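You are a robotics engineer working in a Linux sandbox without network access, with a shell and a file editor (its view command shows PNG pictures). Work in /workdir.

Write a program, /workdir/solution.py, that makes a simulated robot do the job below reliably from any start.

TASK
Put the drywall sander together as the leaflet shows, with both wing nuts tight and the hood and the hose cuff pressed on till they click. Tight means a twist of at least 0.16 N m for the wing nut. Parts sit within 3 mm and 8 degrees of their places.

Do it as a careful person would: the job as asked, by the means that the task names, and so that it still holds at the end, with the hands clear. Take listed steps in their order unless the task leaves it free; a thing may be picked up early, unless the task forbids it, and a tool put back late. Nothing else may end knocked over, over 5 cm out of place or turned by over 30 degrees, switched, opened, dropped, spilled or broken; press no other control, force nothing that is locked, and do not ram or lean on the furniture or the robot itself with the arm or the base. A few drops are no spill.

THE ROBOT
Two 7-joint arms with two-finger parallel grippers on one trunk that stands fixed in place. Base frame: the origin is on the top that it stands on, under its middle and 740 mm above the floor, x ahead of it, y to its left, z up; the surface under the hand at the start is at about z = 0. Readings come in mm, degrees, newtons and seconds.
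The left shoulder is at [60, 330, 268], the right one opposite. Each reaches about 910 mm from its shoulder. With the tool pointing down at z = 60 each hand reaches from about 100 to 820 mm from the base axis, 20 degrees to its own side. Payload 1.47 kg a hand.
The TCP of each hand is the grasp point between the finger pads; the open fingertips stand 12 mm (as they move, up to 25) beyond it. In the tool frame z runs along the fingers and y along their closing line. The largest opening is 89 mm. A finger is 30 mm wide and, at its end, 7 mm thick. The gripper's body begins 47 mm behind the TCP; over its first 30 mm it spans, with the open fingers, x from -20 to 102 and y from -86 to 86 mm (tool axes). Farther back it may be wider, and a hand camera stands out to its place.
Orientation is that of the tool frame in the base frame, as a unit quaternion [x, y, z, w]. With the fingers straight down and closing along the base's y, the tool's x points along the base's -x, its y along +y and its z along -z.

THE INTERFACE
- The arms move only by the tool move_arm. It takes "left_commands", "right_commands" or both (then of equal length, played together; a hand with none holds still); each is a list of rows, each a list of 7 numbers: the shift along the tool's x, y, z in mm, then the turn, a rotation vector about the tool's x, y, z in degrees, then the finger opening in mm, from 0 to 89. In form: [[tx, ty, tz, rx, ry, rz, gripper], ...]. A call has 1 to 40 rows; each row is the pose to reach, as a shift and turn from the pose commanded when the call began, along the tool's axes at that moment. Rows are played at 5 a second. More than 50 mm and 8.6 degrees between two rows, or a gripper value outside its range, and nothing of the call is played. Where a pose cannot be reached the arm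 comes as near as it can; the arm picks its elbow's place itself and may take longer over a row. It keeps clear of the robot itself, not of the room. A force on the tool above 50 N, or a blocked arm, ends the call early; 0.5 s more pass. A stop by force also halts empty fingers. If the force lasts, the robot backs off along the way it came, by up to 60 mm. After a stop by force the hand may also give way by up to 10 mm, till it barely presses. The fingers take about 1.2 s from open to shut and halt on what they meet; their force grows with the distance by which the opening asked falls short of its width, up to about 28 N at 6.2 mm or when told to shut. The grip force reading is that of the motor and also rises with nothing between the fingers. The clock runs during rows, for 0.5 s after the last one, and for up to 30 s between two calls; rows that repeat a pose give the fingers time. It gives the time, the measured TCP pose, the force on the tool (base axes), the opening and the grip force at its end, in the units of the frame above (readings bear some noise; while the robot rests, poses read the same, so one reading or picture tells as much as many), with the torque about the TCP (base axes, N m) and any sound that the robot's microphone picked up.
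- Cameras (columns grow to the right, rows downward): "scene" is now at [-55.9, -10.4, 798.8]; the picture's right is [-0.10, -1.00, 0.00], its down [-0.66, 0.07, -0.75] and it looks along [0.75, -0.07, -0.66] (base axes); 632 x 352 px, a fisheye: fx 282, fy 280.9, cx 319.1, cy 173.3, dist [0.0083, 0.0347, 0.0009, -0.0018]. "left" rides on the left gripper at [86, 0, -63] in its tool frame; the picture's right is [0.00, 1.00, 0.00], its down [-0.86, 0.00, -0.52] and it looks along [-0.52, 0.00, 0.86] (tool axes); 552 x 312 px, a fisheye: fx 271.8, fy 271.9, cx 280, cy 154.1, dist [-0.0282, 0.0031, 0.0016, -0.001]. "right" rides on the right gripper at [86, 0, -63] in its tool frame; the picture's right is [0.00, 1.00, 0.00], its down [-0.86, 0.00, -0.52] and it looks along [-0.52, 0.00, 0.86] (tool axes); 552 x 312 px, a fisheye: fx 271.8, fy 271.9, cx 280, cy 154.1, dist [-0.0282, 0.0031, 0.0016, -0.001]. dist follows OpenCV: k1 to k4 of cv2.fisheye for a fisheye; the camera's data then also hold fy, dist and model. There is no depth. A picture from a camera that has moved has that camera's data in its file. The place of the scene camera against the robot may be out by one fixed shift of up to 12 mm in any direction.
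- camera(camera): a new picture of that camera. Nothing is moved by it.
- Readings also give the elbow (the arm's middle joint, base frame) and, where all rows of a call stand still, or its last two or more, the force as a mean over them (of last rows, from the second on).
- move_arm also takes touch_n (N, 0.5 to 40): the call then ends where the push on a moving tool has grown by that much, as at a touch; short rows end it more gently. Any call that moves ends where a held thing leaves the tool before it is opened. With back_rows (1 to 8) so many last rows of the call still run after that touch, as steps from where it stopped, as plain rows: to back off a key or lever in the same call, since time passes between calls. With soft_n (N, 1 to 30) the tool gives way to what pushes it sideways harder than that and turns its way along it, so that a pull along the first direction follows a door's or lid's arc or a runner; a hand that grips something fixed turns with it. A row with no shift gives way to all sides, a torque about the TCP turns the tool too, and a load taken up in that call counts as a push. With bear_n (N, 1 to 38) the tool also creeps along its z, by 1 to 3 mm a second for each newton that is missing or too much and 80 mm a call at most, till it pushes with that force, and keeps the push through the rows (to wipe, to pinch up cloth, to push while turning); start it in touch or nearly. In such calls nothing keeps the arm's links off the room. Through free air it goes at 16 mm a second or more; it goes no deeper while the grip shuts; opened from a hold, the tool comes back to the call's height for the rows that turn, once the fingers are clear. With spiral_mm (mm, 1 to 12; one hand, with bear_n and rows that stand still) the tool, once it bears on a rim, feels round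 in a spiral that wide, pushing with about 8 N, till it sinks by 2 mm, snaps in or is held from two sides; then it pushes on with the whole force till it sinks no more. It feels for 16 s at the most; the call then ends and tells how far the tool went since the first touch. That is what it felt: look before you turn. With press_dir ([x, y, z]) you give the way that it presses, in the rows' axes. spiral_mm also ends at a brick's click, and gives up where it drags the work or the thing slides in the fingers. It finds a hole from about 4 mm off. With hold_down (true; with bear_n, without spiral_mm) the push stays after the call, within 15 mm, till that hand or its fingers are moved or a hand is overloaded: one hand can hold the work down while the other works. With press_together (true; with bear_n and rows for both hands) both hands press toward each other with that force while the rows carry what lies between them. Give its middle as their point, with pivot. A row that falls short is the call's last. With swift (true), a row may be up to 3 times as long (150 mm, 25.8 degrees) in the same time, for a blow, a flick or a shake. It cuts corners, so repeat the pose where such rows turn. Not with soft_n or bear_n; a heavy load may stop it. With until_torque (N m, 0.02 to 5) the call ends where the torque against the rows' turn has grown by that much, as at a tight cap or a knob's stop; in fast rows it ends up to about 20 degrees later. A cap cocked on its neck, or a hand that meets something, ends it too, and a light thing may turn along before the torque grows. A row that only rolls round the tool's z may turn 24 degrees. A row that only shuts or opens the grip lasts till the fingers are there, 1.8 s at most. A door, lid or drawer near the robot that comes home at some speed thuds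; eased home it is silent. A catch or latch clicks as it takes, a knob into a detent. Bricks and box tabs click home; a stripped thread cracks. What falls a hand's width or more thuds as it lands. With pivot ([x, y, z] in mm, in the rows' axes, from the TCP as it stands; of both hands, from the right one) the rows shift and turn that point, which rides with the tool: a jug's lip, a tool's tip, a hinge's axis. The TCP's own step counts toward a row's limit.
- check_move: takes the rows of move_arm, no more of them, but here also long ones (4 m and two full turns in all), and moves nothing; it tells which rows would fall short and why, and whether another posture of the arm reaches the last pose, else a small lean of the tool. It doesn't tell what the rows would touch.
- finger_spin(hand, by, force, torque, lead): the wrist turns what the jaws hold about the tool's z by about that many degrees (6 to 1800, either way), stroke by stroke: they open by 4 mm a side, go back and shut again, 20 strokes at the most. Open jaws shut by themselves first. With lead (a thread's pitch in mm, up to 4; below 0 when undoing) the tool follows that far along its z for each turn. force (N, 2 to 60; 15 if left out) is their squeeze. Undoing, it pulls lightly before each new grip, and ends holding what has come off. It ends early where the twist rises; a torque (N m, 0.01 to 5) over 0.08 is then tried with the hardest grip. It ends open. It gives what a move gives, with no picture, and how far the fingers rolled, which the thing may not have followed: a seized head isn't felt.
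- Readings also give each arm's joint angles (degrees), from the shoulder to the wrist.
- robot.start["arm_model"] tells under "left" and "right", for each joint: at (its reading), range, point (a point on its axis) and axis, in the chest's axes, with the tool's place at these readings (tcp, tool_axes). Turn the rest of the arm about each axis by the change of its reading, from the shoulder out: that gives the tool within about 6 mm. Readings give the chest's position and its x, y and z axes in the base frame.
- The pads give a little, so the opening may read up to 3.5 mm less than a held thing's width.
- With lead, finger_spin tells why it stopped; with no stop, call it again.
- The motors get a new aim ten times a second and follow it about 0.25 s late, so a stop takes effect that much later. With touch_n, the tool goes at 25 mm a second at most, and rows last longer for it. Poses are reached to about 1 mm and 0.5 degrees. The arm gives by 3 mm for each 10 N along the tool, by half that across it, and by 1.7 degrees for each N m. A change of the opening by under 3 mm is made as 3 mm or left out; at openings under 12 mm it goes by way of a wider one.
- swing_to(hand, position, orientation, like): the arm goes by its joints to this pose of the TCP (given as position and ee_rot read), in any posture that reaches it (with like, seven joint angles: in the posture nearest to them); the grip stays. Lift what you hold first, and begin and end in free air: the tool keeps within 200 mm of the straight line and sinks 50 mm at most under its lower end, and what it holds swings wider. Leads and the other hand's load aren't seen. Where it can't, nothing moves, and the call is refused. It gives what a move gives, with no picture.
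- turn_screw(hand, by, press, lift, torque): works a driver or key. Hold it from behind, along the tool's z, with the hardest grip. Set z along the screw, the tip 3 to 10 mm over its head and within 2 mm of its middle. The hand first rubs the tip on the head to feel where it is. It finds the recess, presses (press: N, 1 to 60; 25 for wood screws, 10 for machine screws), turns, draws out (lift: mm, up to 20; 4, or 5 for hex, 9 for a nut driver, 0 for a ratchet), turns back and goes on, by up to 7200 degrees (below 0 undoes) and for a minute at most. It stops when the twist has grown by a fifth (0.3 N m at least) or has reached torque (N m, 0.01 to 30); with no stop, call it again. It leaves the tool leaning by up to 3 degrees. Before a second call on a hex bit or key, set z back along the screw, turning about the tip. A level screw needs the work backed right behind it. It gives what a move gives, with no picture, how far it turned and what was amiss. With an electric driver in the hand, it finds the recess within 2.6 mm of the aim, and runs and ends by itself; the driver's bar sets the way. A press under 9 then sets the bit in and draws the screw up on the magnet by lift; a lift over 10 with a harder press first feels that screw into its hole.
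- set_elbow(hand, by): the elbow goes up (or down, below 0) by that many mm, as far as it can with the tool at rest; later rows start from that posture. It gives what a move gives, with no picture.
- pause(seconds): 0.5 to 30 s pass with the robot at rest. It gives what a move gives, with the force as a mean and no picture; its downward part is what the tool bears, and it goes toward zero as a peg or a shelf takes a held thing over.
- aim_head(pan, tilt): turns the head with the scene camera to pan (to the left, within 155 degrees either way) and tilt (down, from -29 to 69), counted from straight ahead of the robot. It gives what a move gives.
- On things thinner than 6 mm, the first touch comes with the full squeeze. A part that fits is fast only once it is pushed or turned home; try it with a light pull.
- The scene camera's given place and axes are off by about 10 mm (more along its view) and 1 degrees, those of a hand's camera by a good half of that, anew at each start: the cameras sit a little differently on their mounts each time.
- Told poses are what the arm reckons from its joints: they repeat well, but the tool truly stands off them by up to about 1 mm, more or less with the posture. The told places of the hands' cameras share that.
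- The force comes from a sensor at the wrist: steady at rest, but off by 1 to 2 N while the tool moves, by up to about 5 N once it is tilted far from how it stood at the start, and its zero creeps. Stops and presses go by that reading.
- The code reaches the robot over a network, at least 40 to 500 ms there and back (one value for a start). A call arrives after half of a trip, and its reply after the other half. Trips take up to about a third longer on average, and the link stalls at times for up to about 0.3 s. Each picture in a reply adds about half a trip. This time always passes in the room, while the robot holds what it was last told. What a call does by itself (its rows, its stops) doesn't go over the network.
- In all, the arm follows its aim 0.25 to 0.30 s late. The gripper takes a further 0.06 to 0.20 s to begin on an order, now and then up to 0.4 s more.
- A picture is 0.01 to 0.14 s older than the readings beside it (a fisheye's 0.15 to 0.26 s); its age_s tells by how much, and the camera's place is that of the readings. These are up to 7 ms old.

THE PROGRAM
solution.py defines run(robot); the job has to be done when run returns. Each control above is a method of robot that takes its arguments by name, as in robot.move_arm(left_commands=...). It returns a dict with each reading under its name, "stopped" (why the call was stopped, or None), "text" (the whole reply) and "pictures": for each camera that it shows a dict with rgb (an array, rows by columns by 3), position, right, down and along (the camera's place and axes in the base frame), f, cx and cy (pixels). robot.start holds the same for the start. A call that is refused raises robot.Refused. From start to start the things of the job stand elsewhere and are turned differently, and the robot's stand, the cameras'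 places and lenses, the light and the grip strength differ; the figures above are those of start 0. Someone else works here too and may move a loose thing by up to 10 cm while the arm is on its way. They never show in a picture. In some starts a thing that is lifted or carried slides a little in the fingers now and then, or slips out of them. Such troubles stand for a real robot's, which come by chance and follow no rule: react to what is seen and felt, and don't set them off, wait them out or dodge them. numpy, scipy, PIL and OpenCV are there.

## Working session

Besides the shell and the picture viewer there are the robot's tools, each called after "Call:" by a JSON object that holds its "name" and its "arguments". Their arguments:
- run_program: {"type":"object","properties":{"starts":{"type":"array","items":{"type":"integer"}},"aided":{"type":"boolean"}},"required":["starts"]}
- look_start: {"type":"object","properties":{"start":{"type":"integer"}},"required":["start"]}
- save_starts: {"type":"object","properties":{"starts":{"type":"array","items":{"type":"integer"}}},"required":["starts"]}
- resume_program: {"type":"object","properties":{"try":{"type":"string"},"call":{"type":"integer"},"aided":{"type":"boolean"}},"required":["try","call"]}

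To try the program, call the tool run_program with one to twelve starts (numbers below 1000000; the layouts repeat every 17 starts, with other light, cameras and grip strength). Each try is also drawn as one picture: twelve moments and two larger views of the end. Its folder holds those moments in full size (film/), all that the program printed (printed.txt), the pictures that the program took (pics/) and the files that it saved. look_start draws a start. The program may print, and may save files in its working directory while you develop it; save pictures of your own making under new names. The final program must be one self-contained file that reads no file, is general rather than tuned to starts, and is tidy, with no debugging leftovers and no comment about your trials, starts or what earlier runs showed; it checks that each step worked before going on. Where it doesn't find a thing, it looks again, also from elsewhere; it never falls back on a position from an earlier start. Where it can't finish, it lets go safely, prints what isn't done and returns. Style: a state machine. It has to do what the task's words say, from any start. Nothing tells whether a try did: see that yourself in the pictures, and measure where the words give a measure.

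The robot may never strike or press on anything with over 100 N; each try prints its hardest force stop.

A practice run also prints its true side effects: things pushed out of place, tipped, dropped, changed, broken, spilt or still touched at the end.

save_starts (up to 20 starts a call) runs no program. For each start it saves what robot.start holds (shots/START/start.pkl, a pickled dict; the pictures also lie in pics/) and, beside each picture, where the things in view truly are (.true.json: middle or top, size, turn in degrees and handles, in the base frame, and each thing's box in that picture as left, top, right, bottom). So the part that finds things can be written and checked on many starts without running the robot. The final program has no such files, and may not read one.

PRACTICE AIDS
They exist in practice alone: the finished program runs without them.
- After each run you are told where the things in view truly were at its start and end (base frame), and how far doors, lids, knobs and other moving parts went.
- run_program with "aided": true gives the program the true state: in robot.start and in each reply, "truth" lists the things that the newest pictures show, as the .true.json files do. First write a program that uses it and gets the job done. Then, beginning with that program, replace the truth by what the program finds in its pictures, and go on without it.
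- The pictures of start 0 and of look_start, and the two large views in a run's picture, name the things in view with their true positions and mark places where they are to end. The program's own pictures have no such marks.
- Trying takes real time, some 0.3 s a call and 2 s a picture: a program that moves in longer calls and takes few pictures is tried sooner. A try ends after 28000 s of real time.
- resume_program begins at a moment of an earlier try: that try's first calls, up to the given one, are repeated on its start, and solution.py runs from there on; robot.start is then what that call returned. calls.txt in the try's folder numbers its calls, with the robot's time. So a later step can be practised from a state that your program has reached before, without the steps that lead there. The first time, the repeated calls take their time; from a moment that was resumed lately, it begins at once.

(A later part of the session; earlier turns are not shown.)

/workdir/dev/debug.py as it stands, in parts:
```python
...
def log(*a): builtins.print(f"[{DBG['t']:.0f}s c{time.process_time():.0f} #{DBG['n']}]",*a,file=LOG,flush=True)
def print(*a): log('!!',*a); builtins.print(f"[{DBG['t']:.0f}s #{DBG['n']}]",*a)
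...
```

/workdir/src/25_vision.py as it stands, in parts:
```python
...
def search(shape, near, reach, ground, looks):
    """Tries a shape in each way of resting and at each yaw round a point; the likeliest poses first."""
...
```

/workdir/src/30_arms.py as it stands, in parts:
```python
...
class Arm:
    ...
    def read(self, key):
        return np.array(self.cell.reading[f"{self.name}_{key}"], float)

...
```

View /workdir/runs/048_start47/film.png

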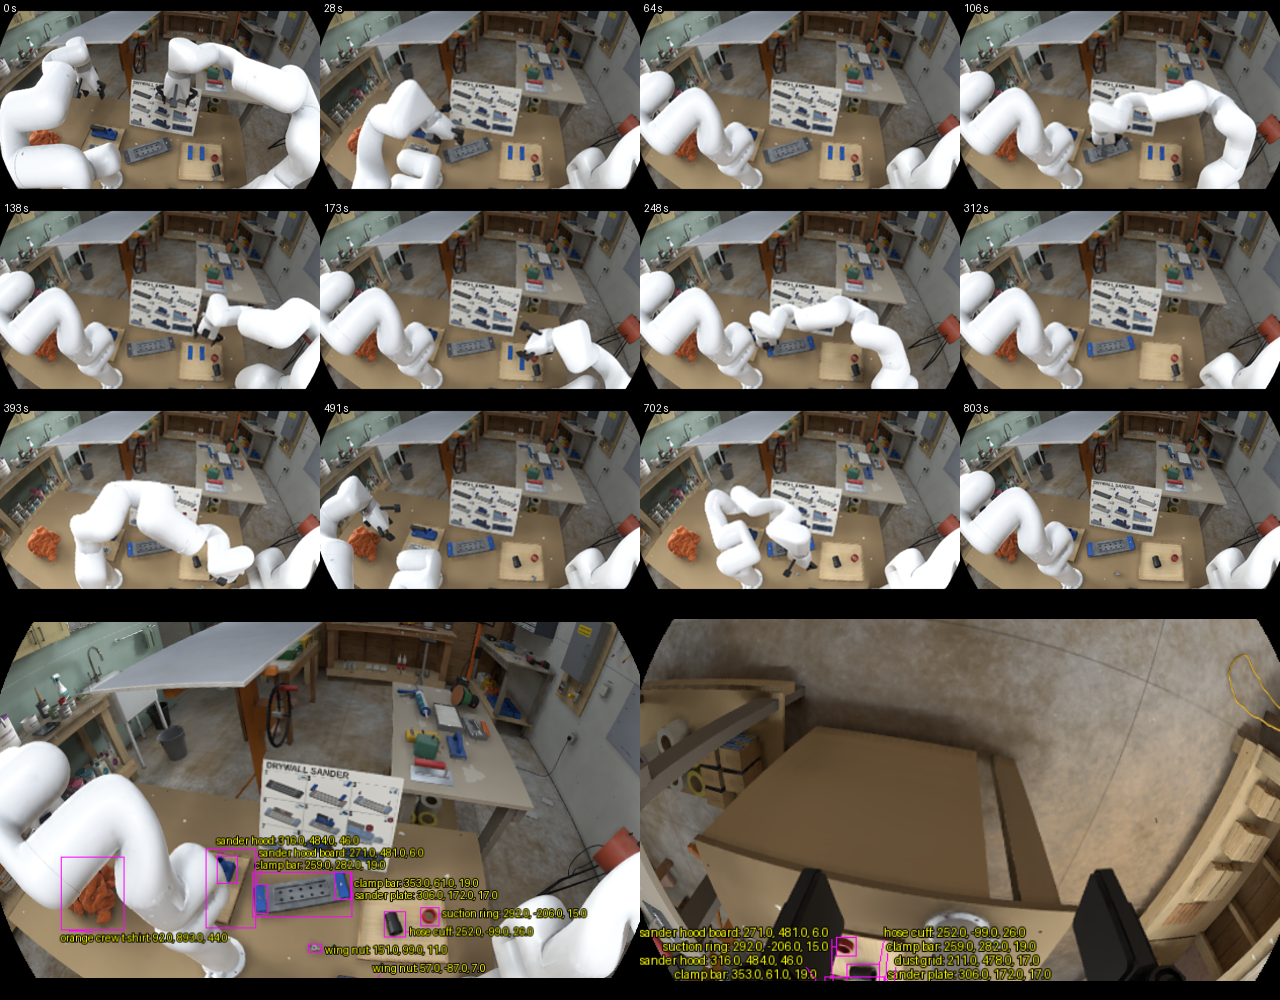

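```bash
cd /workdir && f() { grep -v "    lower\|    feel\|    weigh" runs/048_start$1/log.txt | cut -c1-190 | awk '/check:|blocked:/{c++; if(c<=1)print; next}{c=0; print}' ; }; f 42 | sed -n '/\[2[3-9][0-9]s/,$p' | grep -v "PICK\|RESTAGE\|RECOVER\|grip .*F" | head -120
```

```text
[243s c41 #159] SEEK [ 303.7 -246.3   11.2] ['hose cuff [ 306.1 -303.1   25.9] yaw -70.1 tilt 94 err [-1.9 -1.1 -0.1] true yaw 18.0 tilt 94']
[243s c41 #159] measured r clamp bar [ 303.7 -246.3   11.2] yaw 95.9 tilt 0 err [-2.3 -1.3  0.2] true yaw -84.0 tilt 0 match 0.99
[243s c44 #159] plan r places 4 w 26/37 lean 6 tool [ -0.  -28.7  26.6] [250. -50.   0.] tilt 0 room 2.5 2s
[252s c44 #163]   confirm 0.99 [ 0.   0.1 -0.1]
[261s c44 #167]   take width 25.9
[263s c44 #169] !!    STOP stopped in row 7 (right hand): the held thing left the tool; the commanded pose is now the measured one
[263s c44 #169] !! restage: the right arm did not arrive: stopped in row 7 (right hand): the held thing left the tool; the commanded pose is now the measured one
[271s c44 #177] SEEK [268.5 -27.3 160.5] ['clamp bar [254.6 -36.3   5. ] yaw 120.3 tilt 0 err [-1.4 -1.3  0. ] true yaw -60.0 tilt 0']
[271s c44 #177] plan r seats 1 w 26/42 lean 0 tool [ 0.   0.  27.4] room 2.5 0s
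[271s c45 #177]    blocked: the right arm has no posture for that pose [ 45.8 -45.8   5.  165.8   7.3  29.2  -4.9] [218.6 -79.  104.5] [ 13.8 -11.6   0. ] -130
[277s c45 #183] measured r clamp bar [254.8 -36.3   5.1] yaw 120.4 tilt 0 err [-1.2 -1.3  0.1] true yaw -60.0 tilt 0 match 0.99
[277s c45 #183] plan r seats 1 w 26/42 lean 0 tool [ 0.   0.  27.4] room 2.5 0s
[283s c45 #189] plate r plate [230.8 120.2  17. ] yaw -6.3 tilt 0 err [-1.2 -0.8  0. ] true yaw 174.0 tilt 0 match 0.96
[289s c45 #193]   confirm 1.00 [ 0.  -0.  -0.1]
[296s c46 #196]   take width 25.9
[296s c46 #196] FIT
[309s c46 #205]   ledge -0.1
[325s c46 #214]   inserted, depth 19.0
[328s c48 #216] plan l places 4 w 38/54 lean 0 tool [-16.8  -1.5  16. ] [204.2 -48.    3.3] tilt 26 room 2.5 3s
[354s c51 #223]    blocked: the left arm has no posture for that pose [ 18.   42.   55.3 102.1 -21.3  54.9 -83.8] [ 209.1 -181.4  113.2] [-0.3  0.1  0. ] 78
[357s c51 #226] measured l wing nut [ 204.9 -212.8   13.4] yaw -163.1 tilt 92 err [-0.1 -0.8  0.4] true yaw 23.0 tilt 90 match 0.93
[357s c55 #226] plan l places 4 w 21/37 lean 2 tool [-17.7  -5.2  10.4] [ 284.9 -196.4   13.5] tilt 90 room 2.5 4s
[371s c55 #231]   confirm 0.97 [-0.7  0.4 -0. ]
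[380s c55 #235]   take width 20.8
[397s c56 #248] measured l wing nut [ 274.8 -198.8   13.4] yaw -70.0 tilt 90 err [-0.2 -0.8  0.4] true yaw 109.0 tilt 90 match 0.91
[397s c59 #248] plan l places 4 w 38/54 lean 0 tool [-16.4   4.7  15.9] [154.6 -49.7   3.3] tilt 26 room 2.5 2s
[407s c59 #252]   confirm 0.76 [ 1.2  0.4 -0. ]
[416s c59 #256]   take width 37.1
[434s c60 #269] measured l wing nut [160.5 -50.3  10.5] yaw 19.8 tilt 0 err [ 0.5 -1.3 -0.5] true yaw 20.0 tilt 0 match 0.72
[434s c62 #269] plan l seats 4 w 3/19 lean 0 tool [ 0.  0. 39.] room 2.5 2s
[439s c63 #272]    blocked: no clear way for the left arm [-96.5  75.7 126.4 159.6 -31.8  72.1 -52.7] [237.2 110.7 208.2] [-7.4 -4.9  0. ] 124
[448s c67 #275] plate l plate [231.4 120.4  17. ] yaw -6.1 tilt 0 err [-0.6 -0.6  0. ] true yaw 174.0 tilt 0 match 0.96
[468s c67 #289]    blocked: no clear way for the left arm [ -1.8   0.2  76.9 143.7  -0.2  36.3   5.2] [160.5 -50.2  84. ] [-0.   0.1  0. ] 110
[468s c67 #289] !! pick: no clear way for the left arm
[470s c73 #290] plan r places 4 w 21/37 lean 24 tool [-20.8  12.6  10.5] [240.4 -45.7   7.5] tilt 90 room 2.5 5s
[496s c74 #303] measured r wing nut [ 187.3 -281.7   13.4] yaw -179.5 tilt 93 err [-1.7  0.3  0.4] true yaw 18.0 tilt 90 match 0.84
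[496s c92 #303] plan r places 4 w 21/37 lean 24 tool [-21.2 -10.7  10.4] [240.9 -44.8   8. ] tilt 93 room 0.8 19s
[522s c93 #307]   confirm 0.74 [-1.1 -0.2  0. ]
[533s c93 #312]   take width 15.2
[533s c93 #312] !! pick: the wing nut lies askew in the fingers
[546s c98 #319] plan r places 4 w 21/37 lean 7 tool [-20.2  -1.5  10.5] [284.9 -21.4   7.5] tilt 90 room 2.5 4s
[552s c98 #320]    blocked: the right arm has no posture for that pose [ 27.6   8.1  27.9 134.4  -3.3  62.5  -2.7] [ 220.5 -101.5   94.2] [14.3 -8.   0. ] -119
[557s c99 #326] measured r wing nut [252.5 -54.9   7.7] yaw -146.1 tilt 89 err [-1.5 -0.9  0.7] true yaw 29.0 tilt 90 match 0.91
[557s c101 #326] plan r places 4 w 38/54 lean 0 tool [-15.9  -4.7  16.3] [228.3  -3.2   3.3] tilt 26 room 2.5 2s
[573s c101 #334]   confirm 0.69 [ 0.2  0.9 -0. ]
[582s c101 #338]   take width 37.1
[613s c103 #362] measured r wing nut [227.3  -4.1  10.5] yaw 119.8 tilt 0 err [-0.7 -1.1 -0.5] true yaw -60.0 tilt 0 match 0.81
[613s c105 #362] plan r seats 22 w 3/19 lean 0 tool [ 0.  0. 39.] room 2.5 2s
[621s c105 #368] plate r plate [230.8 120.2  17. ] yaw -6.2 tilt 0 err [-1.2 -0.8  0. ] true yaw 174.0 tilt 0 match 0.90
[628s c105 #372]   confirm 0.86 [-0.4  0.1 -0. ]
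[634s c105 #375]   take width 3.5
[634s c105 #375] FIT
[646s c105 #380]   ledge -0.5
[669s c105 #393]   inserted, depth 3.9
[669s c105 #393] SCREW
[837s c106 #467]   screwed 5.98
[837s c106 #467]   twists [-0.0, -0.01, -0.01, -0.01, -0.0, -0.0, -0.0, -0.0, -0.0, -0.01, 0.0, -0.0, 0.06, 0.13, 0.2, 0.18, 0.31]
[840s c107 #469] plan r seats 4 w 3/19 lean 0 tool [ 0.  0. 39.] room 2.5 1s
[843s c107 #470]    blocked: the right arm has no posture for that pose [ 58.7  15.   -2.7 110.8   0.7  54.4  78.5] [ 147.3 -107.6   97.3] [15.9 -3.6  0. ] -103
[861s c108 #478] measured r wing nut [159.3 -50.5  10.5] yaw 19.5 tilt 0 err [-0.7 -1.5 -0.5] true yaw 20.0 tilt 0 match 0.78
[861s c109 #478] plan r seats 4 w 3/19 lean 0 tool [ 0.  0. 39.] room 2.5 1s
[883s c109 #486] plate r plate [230.5 117.   17. ] yaw -5.7 tilt 0 err [-1.5 -2.   0. ] true yaw 174.0 tilt 0 match 0.82
[891s c110 #490]   confirm 0.86 [-0.4 -0.2 -0. ]
[898s c110 #493] !!    STOP stopped in row 3 (right hand): the held thing left the tool; the commanded pose is now the measured one
[898s c110 #493]   take width 0.0
[898s c110 #493] !! pick: the wing nut slipped out of the fingers
[906s c110 #501] SEEK [159.2 -50.4 160.3] ['wing nut [133.5 -63.2   7.6] yaw -39.3 tilt 91 err [-1.5 -0.2  0.6] true yaw 138.0 tilt 90']
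[906s c112 #501] plan r places 4 w 38/54 lean 0 tool [-16.1   5.   15.7] [154.6 -24.8   3.3] tilt 26 room 2.5 1s
[906s c112 #501]    blocked: the right arm has no posture for that pose [ 62.4 -53.8 -23.5 163.   10.8  54.6 -69.1] [ 153.2 -118.7   94.4] [15.4  5.5 -0. ] -70
[918s c113 #511] measured r wing nut [134.1 -63.5   7.5] yaw -42.3 tilt 90 err [-0.9 -0.5  0.5] true yaw 138.0 tilt 90 match 0.88
[918s c115 #511] plan r places 4 w 38/54 lean 0 tool [-16.5   4.   16. ] [154.6 -24.5   3.3] tilt 26 room 2.5 2s
[928s c115 #519]   confirm 0.61 [ 0.5  0.3 -0. ]
[937s c115 #523]   take width 37.1
[937s c116 #523]    blocked: no clear way for the right arm [  75.   -21.5   -0.1  168.1    0.1   33.1 -152.3] [162.7 -23.6  69.9] [-7.3 63.7  0. ] 6
[937s c118 #523] !! restage: no clear way for the wing nut
[948s c119 #526] !!    STOP stopped in row 24 (right hand): the held thing left the tool; the commanded pose is now the measured one
[948s c119 #526] !! recover: the right arm did not arrive: stopped in row 24 (right hand): the held thing left the tool; the commanded pose is now the measured one
[955s c120 #534] SEEK [241.8 -36.1 160.3] ['wing nut [142.3 -32.7   7.5] yaw 17.0 tilt 90 err [-2.7 -0.7  0.5] true yaw 17.0 tilt 90']
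[997s c128 #574] surveyed; missing [] boards 2
[997s c129 #574] plan r places 4 w 38/54 lean 0 tool [-16.1  -5.   13.8] [154.4 -23.6   3.3] tilt 26 room 2.5 2s
[1026s c131 #584] measured r wing nut [143.6 -33.7   7.5] yaw 8.2 tilt 92 err [-1.4 -1.7  0.5] true yaw 17.0 tilt 90 match 0.91
[1026s c133 #584] plan r places 4 w 21/37 lean 2 tool [-17.9  -4.8  10.4] [184.9 -28.6   7.5] tilt 90 room 2.5 3s
[1039s c134 #592]   confirm 0.90 [0.3 0.9 0. ]
[1048s c134 #596]   take width 21.1
[1060s c134 #603]    blocked: the right arm has no posture for that pose [ 36.6   0.3  32.8 143.4  -0.3  51.3  -0.3] [154.9 -80.7  94.3] [15.4 -5.6  0. ] -110
[1065s c135 #609] measured r wing nut [174.1 -27.8   7.5] yaw 55.1 tilt 93 err [-0.9 -1.8  0.5] true yaw 70.0 tilt 90 match 0.89
[1065s c138 #609] plan r places 4 w 21/37 lean 3 tool [-18.3  -4.4  10.4] [209.9  -3.6   7.5] tilt 90 room 2.5 4s
[1076s c138 #613]   confirm 0.97 [-0.4  1.1 -0. ]
[1084s c138 #617] !!    STOP stopped in row 3 (right hand): the held thing left the tool; the commanded pose is now the measured one
[1084s c138 #617]   take width 10.9
[1084s c138 #617] !! pick: the wing nut slipped out of the fingers
[1088s c139 #619]    blocked: the right arm has no posture for that pose [ 41.6 -27.1  29.4 151.6  12.   52.9  -8.2] [113.1 -65.8 231.7] [ 29. -11.   0.] -111
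[1093s c140 #625] SEEK [172.8 -27.2 160.1] ['wing nut [169.6 -18.6   7.5] yaw -113.9 tilt 90 err [-0.4 -0.6  0.5] true yaw -113.0 tilt 90']
[1093s c141 #625] plan r places 4 w 38/54 lean 0 tool [-16.4   4.2  14. ] [179.6 -24.6   3.3] tilt 26 room 2.5 2s
[1100s c142 #631] measured r wing nut [169.8 -19.1   7.4] yaw -111.8 tilt 91 err [-0.2 -1.1  0.4] true yaw -113.0 tilt 90 match 0.84
[1100s c144 #631] plan r places 4 w 38/54 lean 0 tool [-16.3   5.1  13.8] [179.4 -26.4   3.3] tilt 26 room 2.5 1s
[1106s c144 #635]   confirm 0.84 [ 0.7 -0.5 -0. ]
[1114s c144 #639]   take width 37.1
[1142s c145 #661] measured r wing nut [176.9 -26.7  10.5] yaw -177.1 tilt 0 err [-1.1 -1.7 -0.5] true yaw -177.0 tilt 0 match 0.74
[1142s c146 #661] plan r seats 3 w 3/19 lean 0 tool [ 0.  0. 39.] room 2.5 1s
[1165s c147 #673] plate r plate [230.8 117.4  17. ] yaw -5.7 tilt 0 err [-1.2 -1.6 -0. ] true yaw 174.0 tilt 0 match 0.80
[1173s c147 #677]   confirm 0.96 [-0.1 -0.1 -0. ]
[1180s c147 #680]   take width 3.5
[1180s c147 #680] FIT
[1197s c148 #689]   ledge -0.1
[1204s c148 #693]   inserted, depth 4.2
[1204s c148 #693] SCREW
[1378s c148 #769]   screwed 5.98
[1378s c148 #769]   twists [-0.01, -0.01, -0.01, 0.0, -0.01, 0.0, 0.0, -0.01, -0.0, 0.0, 0.0, 0.0, -0.04, 0.12, 0.16, 0.18, 0.28, 0.29, 0.39]
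[1382s c161 #771] plan l places 4 w 8/24 lean 42 tool [21.2  0.  36.9] [177.   -0.7  15.8] tilt 12 room 2.5 13s
[1415s c161 #782] measured l dust grid [205.6 339.1  16.6] yaw 92.4 tilt 0 err [-0.4 -0.9 -0.4] true yaw -88.0 tilt 0 match 0.89
[1415s c173 #782] plan l places 4 w 8/24 lean 36 tool [-19.3   0.   37.5] [176.   -0.4   8.2] tilt 6 room 2.5 11s
[1437s c173 #790]   confirm 0.98 [0.2 7.1 0.2]
[1437s c173 #790] !! pick: the dust grid has been moved
[1437s c173 #790] !! not done: dust grid, hood, suction ring, hose cuff
[1453s c173 #797] !! cpu 173 swings 69 slid-plate bar:1 bar:3 nut:4 T0.31/6.0 nut:1 T0.39/6.0
```

```bash
cd /workdir && cat src/10_geometry.py src/20_parts.py
```

```text
"""Assembles the drywall sander as its leaflet shows.

Order of work: clamp bars, wing nuts, dust grid, hood, suction ring, hose cuff.
Parts are found by fitting their outlines to the hand cameras' pictures, stood
upright where they lie on their side, and fitted by feel. Lengths are in mm,
angles in degrees, and a pose is a 4 x 4 matrix in the base frame.
"""
import collections
import contextlib
import enum
import itertools
import time

import cv2
import numpy as np
from scipy.optimize import least_squares, minimize
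from scipy.spatial.transform import Rotation

UP = np.array([0.0, 0.0, 1.0])


class Setback(Exception):
    """A step did not work out; the state machine looks again and retries."""


class Blocked(Setback):
    """An arm found no way to a pose."""


# ---------------------------------------------------------------- geometry

def pose(turn=None, at=(0, 0, 0)):
    out = np.eye(4)
    if turn is not None:
        out[:3, :3] = turn
    out[:3, 3] = at
    return out


def shift(x=0.0, y=0.0, z=0.0):
    return pose(None, (x, y, z))


def spin(x=0.0, y=0.0, z=0.0):
    return pose(Rotation.from_rotvec([x, y, z], degrees=True).as_matrix())


def inverse(T):
    return pose(T[:3, :3].T, -T[:3, :3].T @ T[:3, 3])


def apply(T, points):
    """Points given in a pose's frame (or in each of many), in the base frame."""
    points = np.asarray(points, float)
    if T.ndim == 2:
        return points @ T[:3, :3].T + T[:3, 3]
    return points @ np.swapaxes(T[..., :3, :3], -1, -2) + T[..., None, :3, 3]


def turn_vector(T):
    return Rotation.from_matrix(T[..., :3, :3]).as_rotvec(degrees=True)


def gap(A, B):
    """Distance and angle between two poses."""
    step = inverse(A) @ B
    return np.linalg.norm(step[:3, 3]), np.linalg.norm(turn_vector(step))


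def angle_between(a, b):
    cosine = np.dot(a, b) / np.linalg.norm(a) / np.linalg.norm(b)
    return np.degrees(np.arccos(np.clip(cosine, -1, 1)))


def heading(vector):
    return np.degrees(np.arctan2(vector[1], vector[0]))


def wrap(angle, period=360.0):
    return (angle + period / 2) % period - period / 2


def lean_of(axis):
    """The turn vector that takes the vertical to this axis."""
    across = np.cross(UP, axis)
    size = np.linalg.norm(across)
    return across / size * angle_between(UP, axis) if size > 1e-9 else np.zeros(3)


def about(point, turn):
    return shift(*point) @ turn @ shift(*-np.asarray(point, float))


FINGERS_DOWN = spin(y=180)


def tool_pose(at, yaw, pitch=0.0):
    """Fingers down, the camera looking towards yaw; a pitch below 0 lifts the camera."""
    return shift(*at) @ spin(z=yaw) @ spin(y=-pitch) @ FINGERS_DOWN


def tool_angles(T):
    """A tool's orientation as its lean off the vertical and the yaw that is left."""
    lean = lean_of(-T[:3, 2])
    return lean, heading(-(spin(*-lean) @ T)[:3, 0])


def tool_line(A, B, extra_yaw=0.0, step=40.0, turn=8.0):
    """Evenly spaced tool poses from A (left out) to B."""
    (lean_a, yaw_a), (lean_b, yaw_b) = tool_angles(A), tool_angles(B)
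    yaw = wrap(yaw_b - yaw_a) + extra_yaw
    sweep = np.hypot(yaw, np.linalg.norm(lean_b - lean_a))
    count = int(np.ceil(max(np.linalg.norm(B[:3, 3] - A[:3, 3]) / step, sweep / turn, 1)))
    while True:
        part = np.linspace(0, 1, count + 1)[:, None]
        turns = (Rotation.from_rotvec(lean_a + part * (lean_b - lean_a), degrees=True)
                 * Rotation.from_rotvec((yaw_a + part * yaw) * UP, degrees=True))
        if np.degrees((turns[:-1].inv() * turns[1:]).magnitude().max()) <= turn + 0.01:
            break
        count += 1
    line = np.tile(np.eye(4), (count + 1, 1, 1))
    line[:, :3, :3] = turns.as_matrix() @ FINGERS_DOWN[:3, :3]
    line[:, :3, 3] = A[:3, 3] + part * (B[:3, 3] - A[:3, 3])
    return list(line[1:])


def raised(T, height):
    return shift(z=max(height - T[2, 3], 0)) @ T


def backed(T, height):
    """A tool pose drawn back along its own axis, about up to a height."""
    return T @ shift(z=-max(height - T[2, 3], 0) / max(-T[2, 2], 0.7))


def polyline(start, corners):
    return [T for A, B in zip([start, *corners], corners) if not np.allclose(A, B) for T in tool_line(A, B)]


class Solid:
    """A convex piece: its corners, and the box or upright cylinder round them, with its edges rounded off."""

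    def __init__(self, corners, cylinder=False, rounding=0.0):
        self.corners = np.array(corners, float)
        low, high = self.corners.min(0), self.corners.max(0)
        self.middle, self.half = (low + high) / 2, (high - low) / 2
        self.cylinder, self.rounding = cylinder, rounding

    def distance(self, points):
        offset = np.abs(points - self.middle)
        if self.cylinder:
            radial = np.hypot(offset[..., 0], offset[..., 1]) - self.half[0]
            beyond = np.stack([radial, offset[..., 2] - self.half[2]], -1)
        else:
            beyond = offset - self.half + self.rounding
        return np.linalg.norm(np.maximum(beyond, 0), axis=-1) + np.minimum(beyond.max(-1), 0) - self.rounding


def box(x, y, z):
    return Solid(list(itertools.product(x, y, z)))


def rounded_box(x, y, z, radius):
    cores = np.array(list(itertools.product(*[(low + radius, high - radius) for low, high in (x, y, z)])))
    ways = np.array([way for way in itertools.product((-1, 0, 1), repeat=3) if any(way)])
    ways = radius * ways / np.linalg.norm(ways, axis=1, keepdims=True)
    return Solid((cores[:, None] + ways).reshape(-1, 3), rounding=radius)


def drum(profile, x=0.0):
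    """A round piece from (height, radius) pairs."""
    angles = np.linspace(0, 2 * np.pi, 24, endpoint=False)
    return Solid([(x + r * np.cos(a), r * np.sin(a), z) for z, r in profile for a in angles], cylinder=True)


def outline_of(half, count):
    """So many points on each side of a rectangle."""
    x, y = half
    corners = np.array([(x, y, 0), (-x, y, 0), (-x, -y, 0), (x, -y, 0)])
    return np.vstack([np.linspace(a, b, count + 2)[1:-1] for a, b in zip(corners, np.roll(corners, -1, 0))])


def both(size):
    return (-size, size)


# ---------------------------------------------------------------- the parts

PLATE_HALF, PLATE_TOP = (140.0, 45.0), 14.0
STUD_X, STUD_TOP, PORT_X = 120.0, 34.0, 60.0
PLATE_HOLES = np.array([(x, y, PLATE_TOP) for x in range(-60, 61, 30) for y in both(12)], float)
HALF_TURN, FULL_TURN = range(0, 180, 10), range(0, 360, 12)
BOARD_HALF, BOARD_FLOOR, BOARD_RIM, RIM_WIDTH = (125.0, 120.0), 6.0, 12.0, 5.0


class Shape:
    """A rigid thing as convex solids; upright, its origin lies in the middle of its foot."""

    def __init__(self, name, solids, mask=None, rests=()):
        self.name, self.solids, self.mask, self.rests = name, solids, mask, rests
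        self.corners = np.vstack([solid.corners for solid in solids])
        self.middle = (self.corners.min(0) + self.corners.max(0)) / 2
        self.half = self.corners.max(0) - self.middle
        self.radius = np.linalg.norm(self.corners - self.middle, axis=1).max()
        spread = [solid.middle + solid.half * np.array(cell) * ((0.8, 0.8, 1) if solid.cylinder else 1)
                  for solid in solids for cell in itertools.product((-1, 0, 1), repeat=3)]
        self.balls = np.c_[np.array(spread), np.ones(len(spread))]

    def distance(self, points):
        return np.min([solid.distance(points) for solid in self.solids], 0)

    def resting(self, turn, at, ground):
        """The pose in which the shape, turned so, lies on the ground with its middle over a point."""
        middle = apply(turn, self.middle)
        return shift(at[0] - middle[0], at[1] - middle[1], ground - apply(turn, self.corners)[:, 2].min()) @ turn


def wing(side):
    outline = ((6, 2.5), (16.5, 8.5), (19, 16), (17, 21), (11.5, 21), (6, 12))
    return Solid([(x, side * y, z) for x in both(1.5) for y, z in outline])


def fence(half, width, z):
    """Four walls round a rectangle, on its inside."""
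    return ([box((x, x - np.sign(x) * width), both(half[1]), z) for x in both(half[0])]
            + [box(both(half[0]), (y, y - np.sign(y) * width), z) for y in both(half[1])])


PLATE = Shape("plate", [box(*map(both, PLATE_HALF), (0, PLATE_TOP)), *fence((82, 28), 4, (PLATE_TOP, 22))]
              + [drum(((PLATE_TOP, 3), (STUD_TOP, 3)), x=x) for x in both(STUD_X)],
              "untanned", [(spin(), HALF_TURN)])
BAR = Shape("clamp bar", [box(both(13), both(43), (0, 10))], "hood",
            [(spin(), HALF_TURN), (spin(y=90), HALF_TURN)])
NUT = Shape("wing nut", [drum(((0, 7.5), (12, 7.4))), wing(1), wing(-1)], "grey",
            [(spin(), HALF_TURN), (spin(y=123), FULL_TURN)]
            + [(spin(y=90) @ spin(z=roll), FULL_TURN) for roll in (-19, 0, 19)])
GRID = Shape("dust grid", [box(both(77), both(23), (0, 6)), box(both(24), both(4), (6, 21))], "slats",
             [(spin(), HALF_TURN)])
HOOD = Shape("hood", [box(both(84.7), both(30.8), (0, 27)), drum(((27, 16), (74, 15.5)), x=PORT_X),
                      box((-80, -64), both(10), (27, 61)), box((10, 26), both(10), (27, 61)),
                      rounded_box((-82, 28), both(14), (60, 80), 6)], "hood",
             [(spin(x=roll), FULL_TURN) for roll in (0, 108, -108)])
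RING = Shape("suction ring", [drum(((0, 21.5), (18, 21.5)))], "red",
             [(spin(), [0]), (spin(y=90), HALF_TURN)])
CUFF = Shape("hose cuff", [drum(((0, 20), (27.5, 20))), drum(((27.5, 18), (60, 17.8)))], "black",
             [(spin(), [0]), (spin(y=180), [0]), (spin(y=94), FULL_TURN)])
PARTS = (HOOD, CUFF, BAR, BAR, RING, GRID, NUT, NUT)
BOARD = Shape("board", [box(*map(both, BOARD_HALF), (0, BOARD_FLOOR))])
RIM = Shape("rim", fence(BOARD_HALF, RIM_WIDTH, (0, BOARD_RIM)))
LEAFLET_LEAN = 27.0
LEAFLET = Shape("leaflet", [box((0, 140), both(212), (-70, 300))])
ARM_BASE = Shape("arm base", [drum(((0, 64), (14, 64))), drum(((0, 48), (200, 48))),
                              box((-120, 0), both(30), (0, 60))])
OVERHEAD = Shape("space of the panel lift", [box((495, 1500), (0, 1200), (525, 1200))])
COLUMN = Shape("column", [drum(((0, 60), (150, 60))), drum(((150, 45), (900, 45)), x=-15)])


class Thing:
    """A shape at a place (None while it is unknown); a fitted part has its seat in the plate's frame too."""

    def __init__(self, shape, place=None):
        self.shape, self.place, self.seat = shape, place, None

    @property
    def middle(self):
        return apply(self.place, self.shape.middle)

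    def distance(self, balls):
        """Least distance of each set of balls from this thing, up to 40."""
        centres, radii = apply(inverse(self.place), balls[..., :3].reshape(-1, 3)), balls[..., 3].ravel()
        near = (np.abs(centres - self.shape.middle) - self.shape.half).max(1) - radii < 40
        distance = np.full(len(radii), 40.0)
        distance[near] = self.shape.distance(centres[near]) - radii[near]
        return distance.reshape(balls.shape[:-1]).min(-1)


class Room:
    """What stands on the table, for keeping clear of it."""

    def __init__(self, shoulders):
        self.things = [Thing(COLUMN, shift()), Thing(OVERHEAD, shift())]
        self.things += [Thing(ARM_BASE, shift(*at[:2])) for at in shoulders]
        self.plate = Thing(PLATE)
        self.things += [self.plate, *map(Thing, PARTS)]

    def all(self, shape):
        return [thing for thing in self.things if thing.shape is shape]

    def loose(self):
        return [thing for thing in self.things if thing.shape in PARTS and thing.seat is None]

    def fitted(self):
        return [thing for thing in self.things if thing.seat is not None]

    def seats(self, shape):
        """The poses in the plate's frame that the next part of this shape may take."""
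        if shape in (RING, CUFF):
            port = self.all(HOOD)[0].seat @ shift(PORT_X, 0, 27 if shape is RING else 47)
            return [port @ spin(z=yaw) for yaw in range(0, 360, 15)]
        if shape in (GRID, HOOD):
            return [shift(z=PLATE_TOP) @ spin(z=yaw) for yaw in (0, 180)]
        taken = [np.sign(part.seat[0, 3]) for part in self.fitted() if part.shape is shape]
        height, yaws = (PLATE_TOP, (0, 180)) if shape is BAR else (PLATE_TOP + 10, range(0, 360, 20))
        return [shift(x, 0, height) @ spin(z=yaw) for x in both(STUD_X) if np.sign(x) not in taken for yaw in yaws]

    def move_plate(self, place):
        self.plate.place = place
        for part in self.fitted():
            part.place = place @ part.seat

    def grounded(self, shape, place):
        """A pose set down on the ground, if it is that near to it."""
        corners = apply(place, shape.corners)
        height = (corners[:, 2] - self.ground(corners)).min()
        return shift(z=-height) @ place if -4 < height < 2 else place

    def ground(self, points):
        """Height of the table, a board or the plate under points."""
        points = np.asarray(points, float)
        height = np.zeros(points.shape[:-1])
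        for floor in self.all(BOARD) + [self.plate] * (self.plate.place is not None):
            inside = np.all(np.abs(apply(inverse(floor.place), points)[..., :2]) < floor.shape.half[:2], -1)
            height = np.where(inside, PLATE_TOP if floor is self.plate else BOARD_FLOOR, height)
        return height

    def headroom(self, balls):
        """Least height of each set of balls (sets x balls x 4) over the ground."""
        return (balls[..., 2] - balls[..., 3] - self.ground(balls[..., :3])).min(-1)

    def elbowroom(self, balls, without=()):
        """Least distance of each set of balls from the things, up to 40."""
        least = np.full(len(balls), 40.0)
        for thing in self.things:
            if thing.place is not None and thing.shape is not BOARD and thing not in without:
                least = np.minimum(least, thing.distance(balls))
        return least

    def space_round(self, part):
        return self.elbowroom(np.r_[part.middle, 30][None, None], [part])[0]

    def clearance(self, balls, without=()):
        return np.minimum(self.headroom(balls), self.elbowroom(balls, without))
```

```bash
cd /workdir && cat > dev/ncw.py <<'E'
import sys,glob,re,collections
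for run in sys.argv[1:]:
  for f in sorted(glob.glob(f'/workdir/runs/{run}_start*/log.txt')):
    L=open(f).read().splitlines()
    for i,l in enumerate(L):
        if '!!' in l and ('no clear way' in l or 'no posture' in l or 'fell short' in l or 'reaches none' in l):
            j=i-1; c=collections.Counter(); bl=[]
            while j>0 and re.search(r'check:|blocked:|REFUSED|posture off',L[j]):
                m=re.search(r'would meet ([^;]*);|\(row \d+: ([^;]*);',L[j])
                if 'check:' in L[j]: c[(m.group(1) or m.group(2)) if m else L[j][-60:]]+=1
                elif 'REFUSED' in L[j]: c['refused']+=1
                elif 'blocked' in L[j]: bl.append(L[j].split('arm ',1)[1][-100:])
                j-=1
            print(f.split('/')[-2],l[:75],dict(c)); print('      ',bl[0] if bl else '')
E
python3 dev/ncw.py 047 048
```

```text
047_start13 [684s c70 #399] !! pick: no clear way for the right arm {}
       [  31.1   30.9   42.7   85.7  -15.5   78.7 -140.4] [225.2 -59.1  90. ] [-0.  0.  0.] 13
047_start25 [325s c42 #197] !! fit: no clear way for the clamp bar {}
       posture for that pose [ 69.8 -10.4 -10.8 157.4  -4.1  33.   12.7] [111.6 135.7 105.9] [0. 0. 0.] -96
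047_start25 [427s c47 #266] !! fit: no clear way for the clamp bar {}
       posture for that pose [ 57.  -17.3  12.1 163.5   6.6  33.8 117.7] [111.4 135.1 106.6] [0. 0. 0.] -96
047_start25 [540s c61 #339] !! fit: no clear way for the clamp bar {}
       posture for that pose [ 27.1  -2.8  36.6 148.5   2.6  34.1 -68.7] [111.6 134.7 106.7] [0. 0. 0.] -96
047_start25 [594s c63 #374] !! fit: no clear way for the clamp bar {}
       posture for that pose [102.5  -2.9 -39.4 148.8  -3.6  33.5 -63.3] [111.6 135.5 106.7] [0. 0. 0.] -96
047_start25 [642s c66 #404] !! fit: no clear way for the clamp bar {}
       posture for that pose [114.9  -3.6 -51.9 148.8  -5.5  33.6 -62.3] [111.6 134.5 106.8] [0. 0. 0.] -96
047_start25 [778s c79 #479] !! fit: no clear way for the clamp bar {}
       posture for that pose [ 53.2  -2.2  10.7 149.    0.6  33.2 -66.5] [111.5 135.6 105.7] [0. 0. 0.] -96
047_start25 [828s c82 #511] !! fit: no clear way for the clamp bar {}
       posture for that pose [115.7  -3.6 -52.7 148.8  -5.3  33.5 -62.5] [111.5 134.8 106.2] [0. 0. 0.] -96
047_start32 [851s c115 #536] !! fit: no clear way for the wing nut {}
       osture for that pose [  8.3 -12.1  13.3 155.2   4.6  36.9 103.9] [135.5 162.6 118. ] [0. 0. 0.] -150
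047_start8 [306s c42 #214] !! fit: no clear way for the clamp bar {}
        for that pose [  85.5  -36.2  -58.5  163.8  -44.2   46.5 -117.6] [113.4 136.4 106.5] [0. 0. 0.] -96
047_start8 [352s c45 #248] !! fit: no clear way for the clamp bar {}
        for that pose [  50.6    1.1    1.4  144.8   -0.2   34.4 -118.1] [113.1 136.9 106.8] [0. 0. 0.] -96
047_start8 [457s c59 #320] !! fit: no clear way for the clamp bar {}
        for that pose [  19.4    1.2   32.4  145.3   -0.7   33.5 -117.5] [113.1 136.7 106.4] [0. 0. 0.] -96
047_start8 [495s c62 #347] !! fit: no clear way for the clamp bar {}
        for that pose [  20.3    1.4   31.5  144.6   -1.4   34.4 -116.9] [113.5 137.3 105.6] [0. 0. 0.] -96
047_start8 [533s c64 #374] !! fit: no clear way for the clamp bar {}
        for that pose [  23.8    1.3   28.1  144.7   -1.3   34.4 -117.2] [113.2 137.1 106.7] [0. 0. 0.] -96
047_start8 [640s c78 #466] !! fit: no clear way for the clamp bar {}
        for that pose [  98.     1.2  -46.   145.1    1.5   34.1 -119. ] [113.3 137.5 106.8] [0. 0. 0.] -96
047_start8 [682s c80 #497] !! fit: no clear way for the clamp bar {}
        for that pose [  55.     1.1   -3.2  144.7    0.    34.5 -118.6] [113.1 136.7 106.9] [0. 0. 0.] -96
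048_start16 [771s c62 #449] !! pick: no clear way for the left arm {"the arm would meet the robot's body": 10}
       [ 13.5  25.6  63.3 130.8  11.6  11.5 114.2] [ 139.8 -261.8   74. ] [-32.2  16.1   0. ] -117
048_start16 [901s c104 #510] !! pick: no clear way for the left arm {"the arm would meet the robot's body": 8}
       [  9.3  38.8  62.8 120.9  -4.4  32.8 -80.8] [ 139.7 -261.5   72.9] [-42.   23.2   0. ] 61
048_start16 [984s c142 #556] !! pick: no clear way for the right arm {"the arm would meet the robot's body": 16}
       [ 77.7 -61.7 -51.5 152.1 -27.3  97.4 -72.1] [ 138.8 -262.4   74.4] [-32.   16.5   0. ] -117
048_start26 [914s c78 #524] !! pick: no clear way for the left arm {}
       [ -77.9   36.1  134.5  141.7  -21.1   74.6 -139.9] [387.9 467.9 133.9] [-0.1  0.   0. ] -103
048_start29 [1202s c96 #670] !! pick: the left arm has no posture for that pose {}
       r that pose [ -8.3 -35.3   8.9 152.    2.4  58.4  32.6] [348.1 266.6  91.3] [ 13.6 -28.8   0. ] -177
048_start33 [935s c91 #576] !! pick: no clear way for the left arm {"the arm would meet the robot's body": 11}
       [-13.6  41.7  82.3 140.3   2.1   5.9 -64.9] [ 139.7 -262.    73.8] [-42.2  23.    0. ] 61
048_start33 [985s c104 #618] !! pick: no clear way for the right arm {"the arm would meet the robot's body": 21}
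       [ 45.2 -25.2   9.1 157.5  -2.1  82.5  -0.5] [ 139.1 -262.3   74. ] [-31.6  17.2   0. ] -119
048_start33 [1049s c117 #663] !! pick: no clear way for the left arm {"the arm would meet the robot's body": 12}
       [ 33.2  31.5  42.8  94.6 -23.3  63.3 143.5] [ 139.6 -262.    74.3] [-31.6  17.3   0. ] -119
048_start33 [1152s c139 #734] !! pick: no clear way for the left arm {}
       [  3.8  64.9  63.  132.7 -28.4 -10.9 -53.3] [ 140.8 -259.3   70.6] [-52.5  29.    0. ] 61
048_start33 [1318s c185 #825] !! make_room: no clear way for the left arm {"the arm would meet the robot's body": 11}
       [  24.5   48.2   45.6   98.2   30.9   49.2 -112.2] [ 157.9 -289.2   72.7] [-27.5  47.6   0. ] 30
048_start33 [1377s c197 #865] !! make_room: no clear way for the left arm {"the arm would meet the robot's body": 10, 'the arm would meet the other arm': 1}
       [  26.8   51.1   46.7   98.    29.5   45.4 -111.2] [ 157.9 -289.2   72.7] [-27.5  47.6   0. ] 30
048_start33 [1502s c218 #976] !! make_room: no clear way for the left arm {"the arm would meet the robot's body": 11}
       [   9.    54.1   60.7   97.9   12.7   52.3 -101.1] [ 157.8 -289.6   72.7] [-27.5  47.6   0. ] 30
048_start41 [1174s c123 #712] !! pick: no clear way for the left arm {}
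       [-111.4   79.6  143.   170.9  -32.5   85.3  -66.1] [200.1 211.5  89. ] [18.  -0.1  0. ] 90
048_start41 [1195s c136 #720] !! pick: no clear way for the left arm {}
       [-100.2   79.9  135.4  167.9  -39.2   88.9  -92.4] [200.  226.6  89.1] [18.  -0.2  0. ] 90
048_start42 [468s c67 #289] !! pick: no clear way for the left arm {}
       [ -1.8   0.2  76.9 143.7  -0.2  36.3   5.2] [160.5 -50.2  84. ] [-0.   0.1  0. ] 110
048_start42 [937s c118 #523] !! restage: no clear way for the wing nut {}
       [  75.   -21.5   -0.1  168.1    0.1   33.1 -152.3] [161.5 -19.3  69.9] [-28.6  57.4   0. ] 26
048_start47 [263s c33 #184] !! measure: the right arm did not arrive: it fell short {}
       
048_start47 [393s c69 #255] !! pick: no clear way for the left arm {'the arm would meet the other arm': 4}
       [ 60.8  20.   21.9 112.8 -10.3  48.4  66.7] [ 166.  -187.8   75.4] [0. 0. 0.] -73
048_start47 [688s c142 #455] !! pick: no clear way for the left arm {}
       [-83.9  68.7 128.5 152.2 -48.9  78.6  13.2] [151.1 100.3  84. ] [-0.   0.1  0. ] 76
048_start47 [713s c154 #469] !! pick: no clear way for the left arm {}
       [ -55.6   86.2  123.6  139.4  -53.3  113.3 -124.1] [151.9  99.8  84. ] [-0.   0.1  0. ] -104
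048_start49 [572s c55 #364] !! pick: no clear way for the left arm {'the arm would meet the other arm': 6}
       [ 40.8  28.2  40.2 107.6 -22.4  52.2 -88.9] [ 141.4 -204.1   71.1] [-2.8 -0.8  0. ] -164
048_start50 [819s c93 #456] !! pick: no clear way for the left arm {"the arm would meet the robot's body": 11}
       [ 69.2  26.3  12.  117.3  45.3  18.4  91.4] [ 137.5 -262.1   74.2] [-26.4  14.3   0. ] -118
048_start50 [894s c131 #489] !! pick: no clear way for the right arm {"the arm would meet the robot's body": 12}
       [ 87.6 -41.  -43.8 172.1 -28.6  75.7  22.2] [ 140.7 -261.1   74.1] [-26.2  14.7   0. ] -119
048_start50 [970s c155 #527] !! pick: no clear way for the left arm {"the arm would meet the robot's body": 12}
       [-43.    0.2 105.1 112.6   6.6  63.6 -59.7] [ 138.6 -260.9   73.6] [-36.6  20.5   0. ] 61
048_start50 [1105s c178 #624] !! pick: no clear way for the left arm {"the arm would meet the robot's body": 11}
       [ -5.7  23.7  81.4 142.2  13.5  11.1 -63.9] [ 139.6 -258.3   71.9] [-47.3  26.    0. ] 61
048_start50 [1283s c227 #718] !! make_room: no clear way for the left arm {"the arm would meet the robot's body": 16, 'the arm would meet the other arm': 3}
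       [ 33.8  31.9  43.4  82.6 -22.4  74.  -67.6] [ 159.  -287.4   72.7] [-27.5  47.6   0. ] 30
048_start50 [1346s c238 #754] !! make_room: no clear way for the left arm {"the arm would meet the robot's body": 7}
       [  21.2   39.    47.9  113.7   35.3   41.6 -105.1] [ 159.2 -287.8   72.7] [-27.5  47.6   0. ] 30
048_start50 [1474s c258 #844] !! make_room: no clear way for the left arm {'the arm would meet the other arm': 2, "the arm would meet the robot's body": 7}
       [  2.4 -43.2  12.  151.8   9.5  72.3 -15.6] [ 159.2 -288.3   72.7] [-27.5  47.6   0. ] 30
048_start50 [1614s c299 #918] !! make_room: no clear way for the left arm {"the arm would meet the robot's body": 17, 'the arm would meet the other arm': 2}
       [ 22.1  23.2  46.7  95.  -17.8  69.6 -74.8] [ 159.4 -288.3   72.7] [-27.5  47.6   0. ] 30
```

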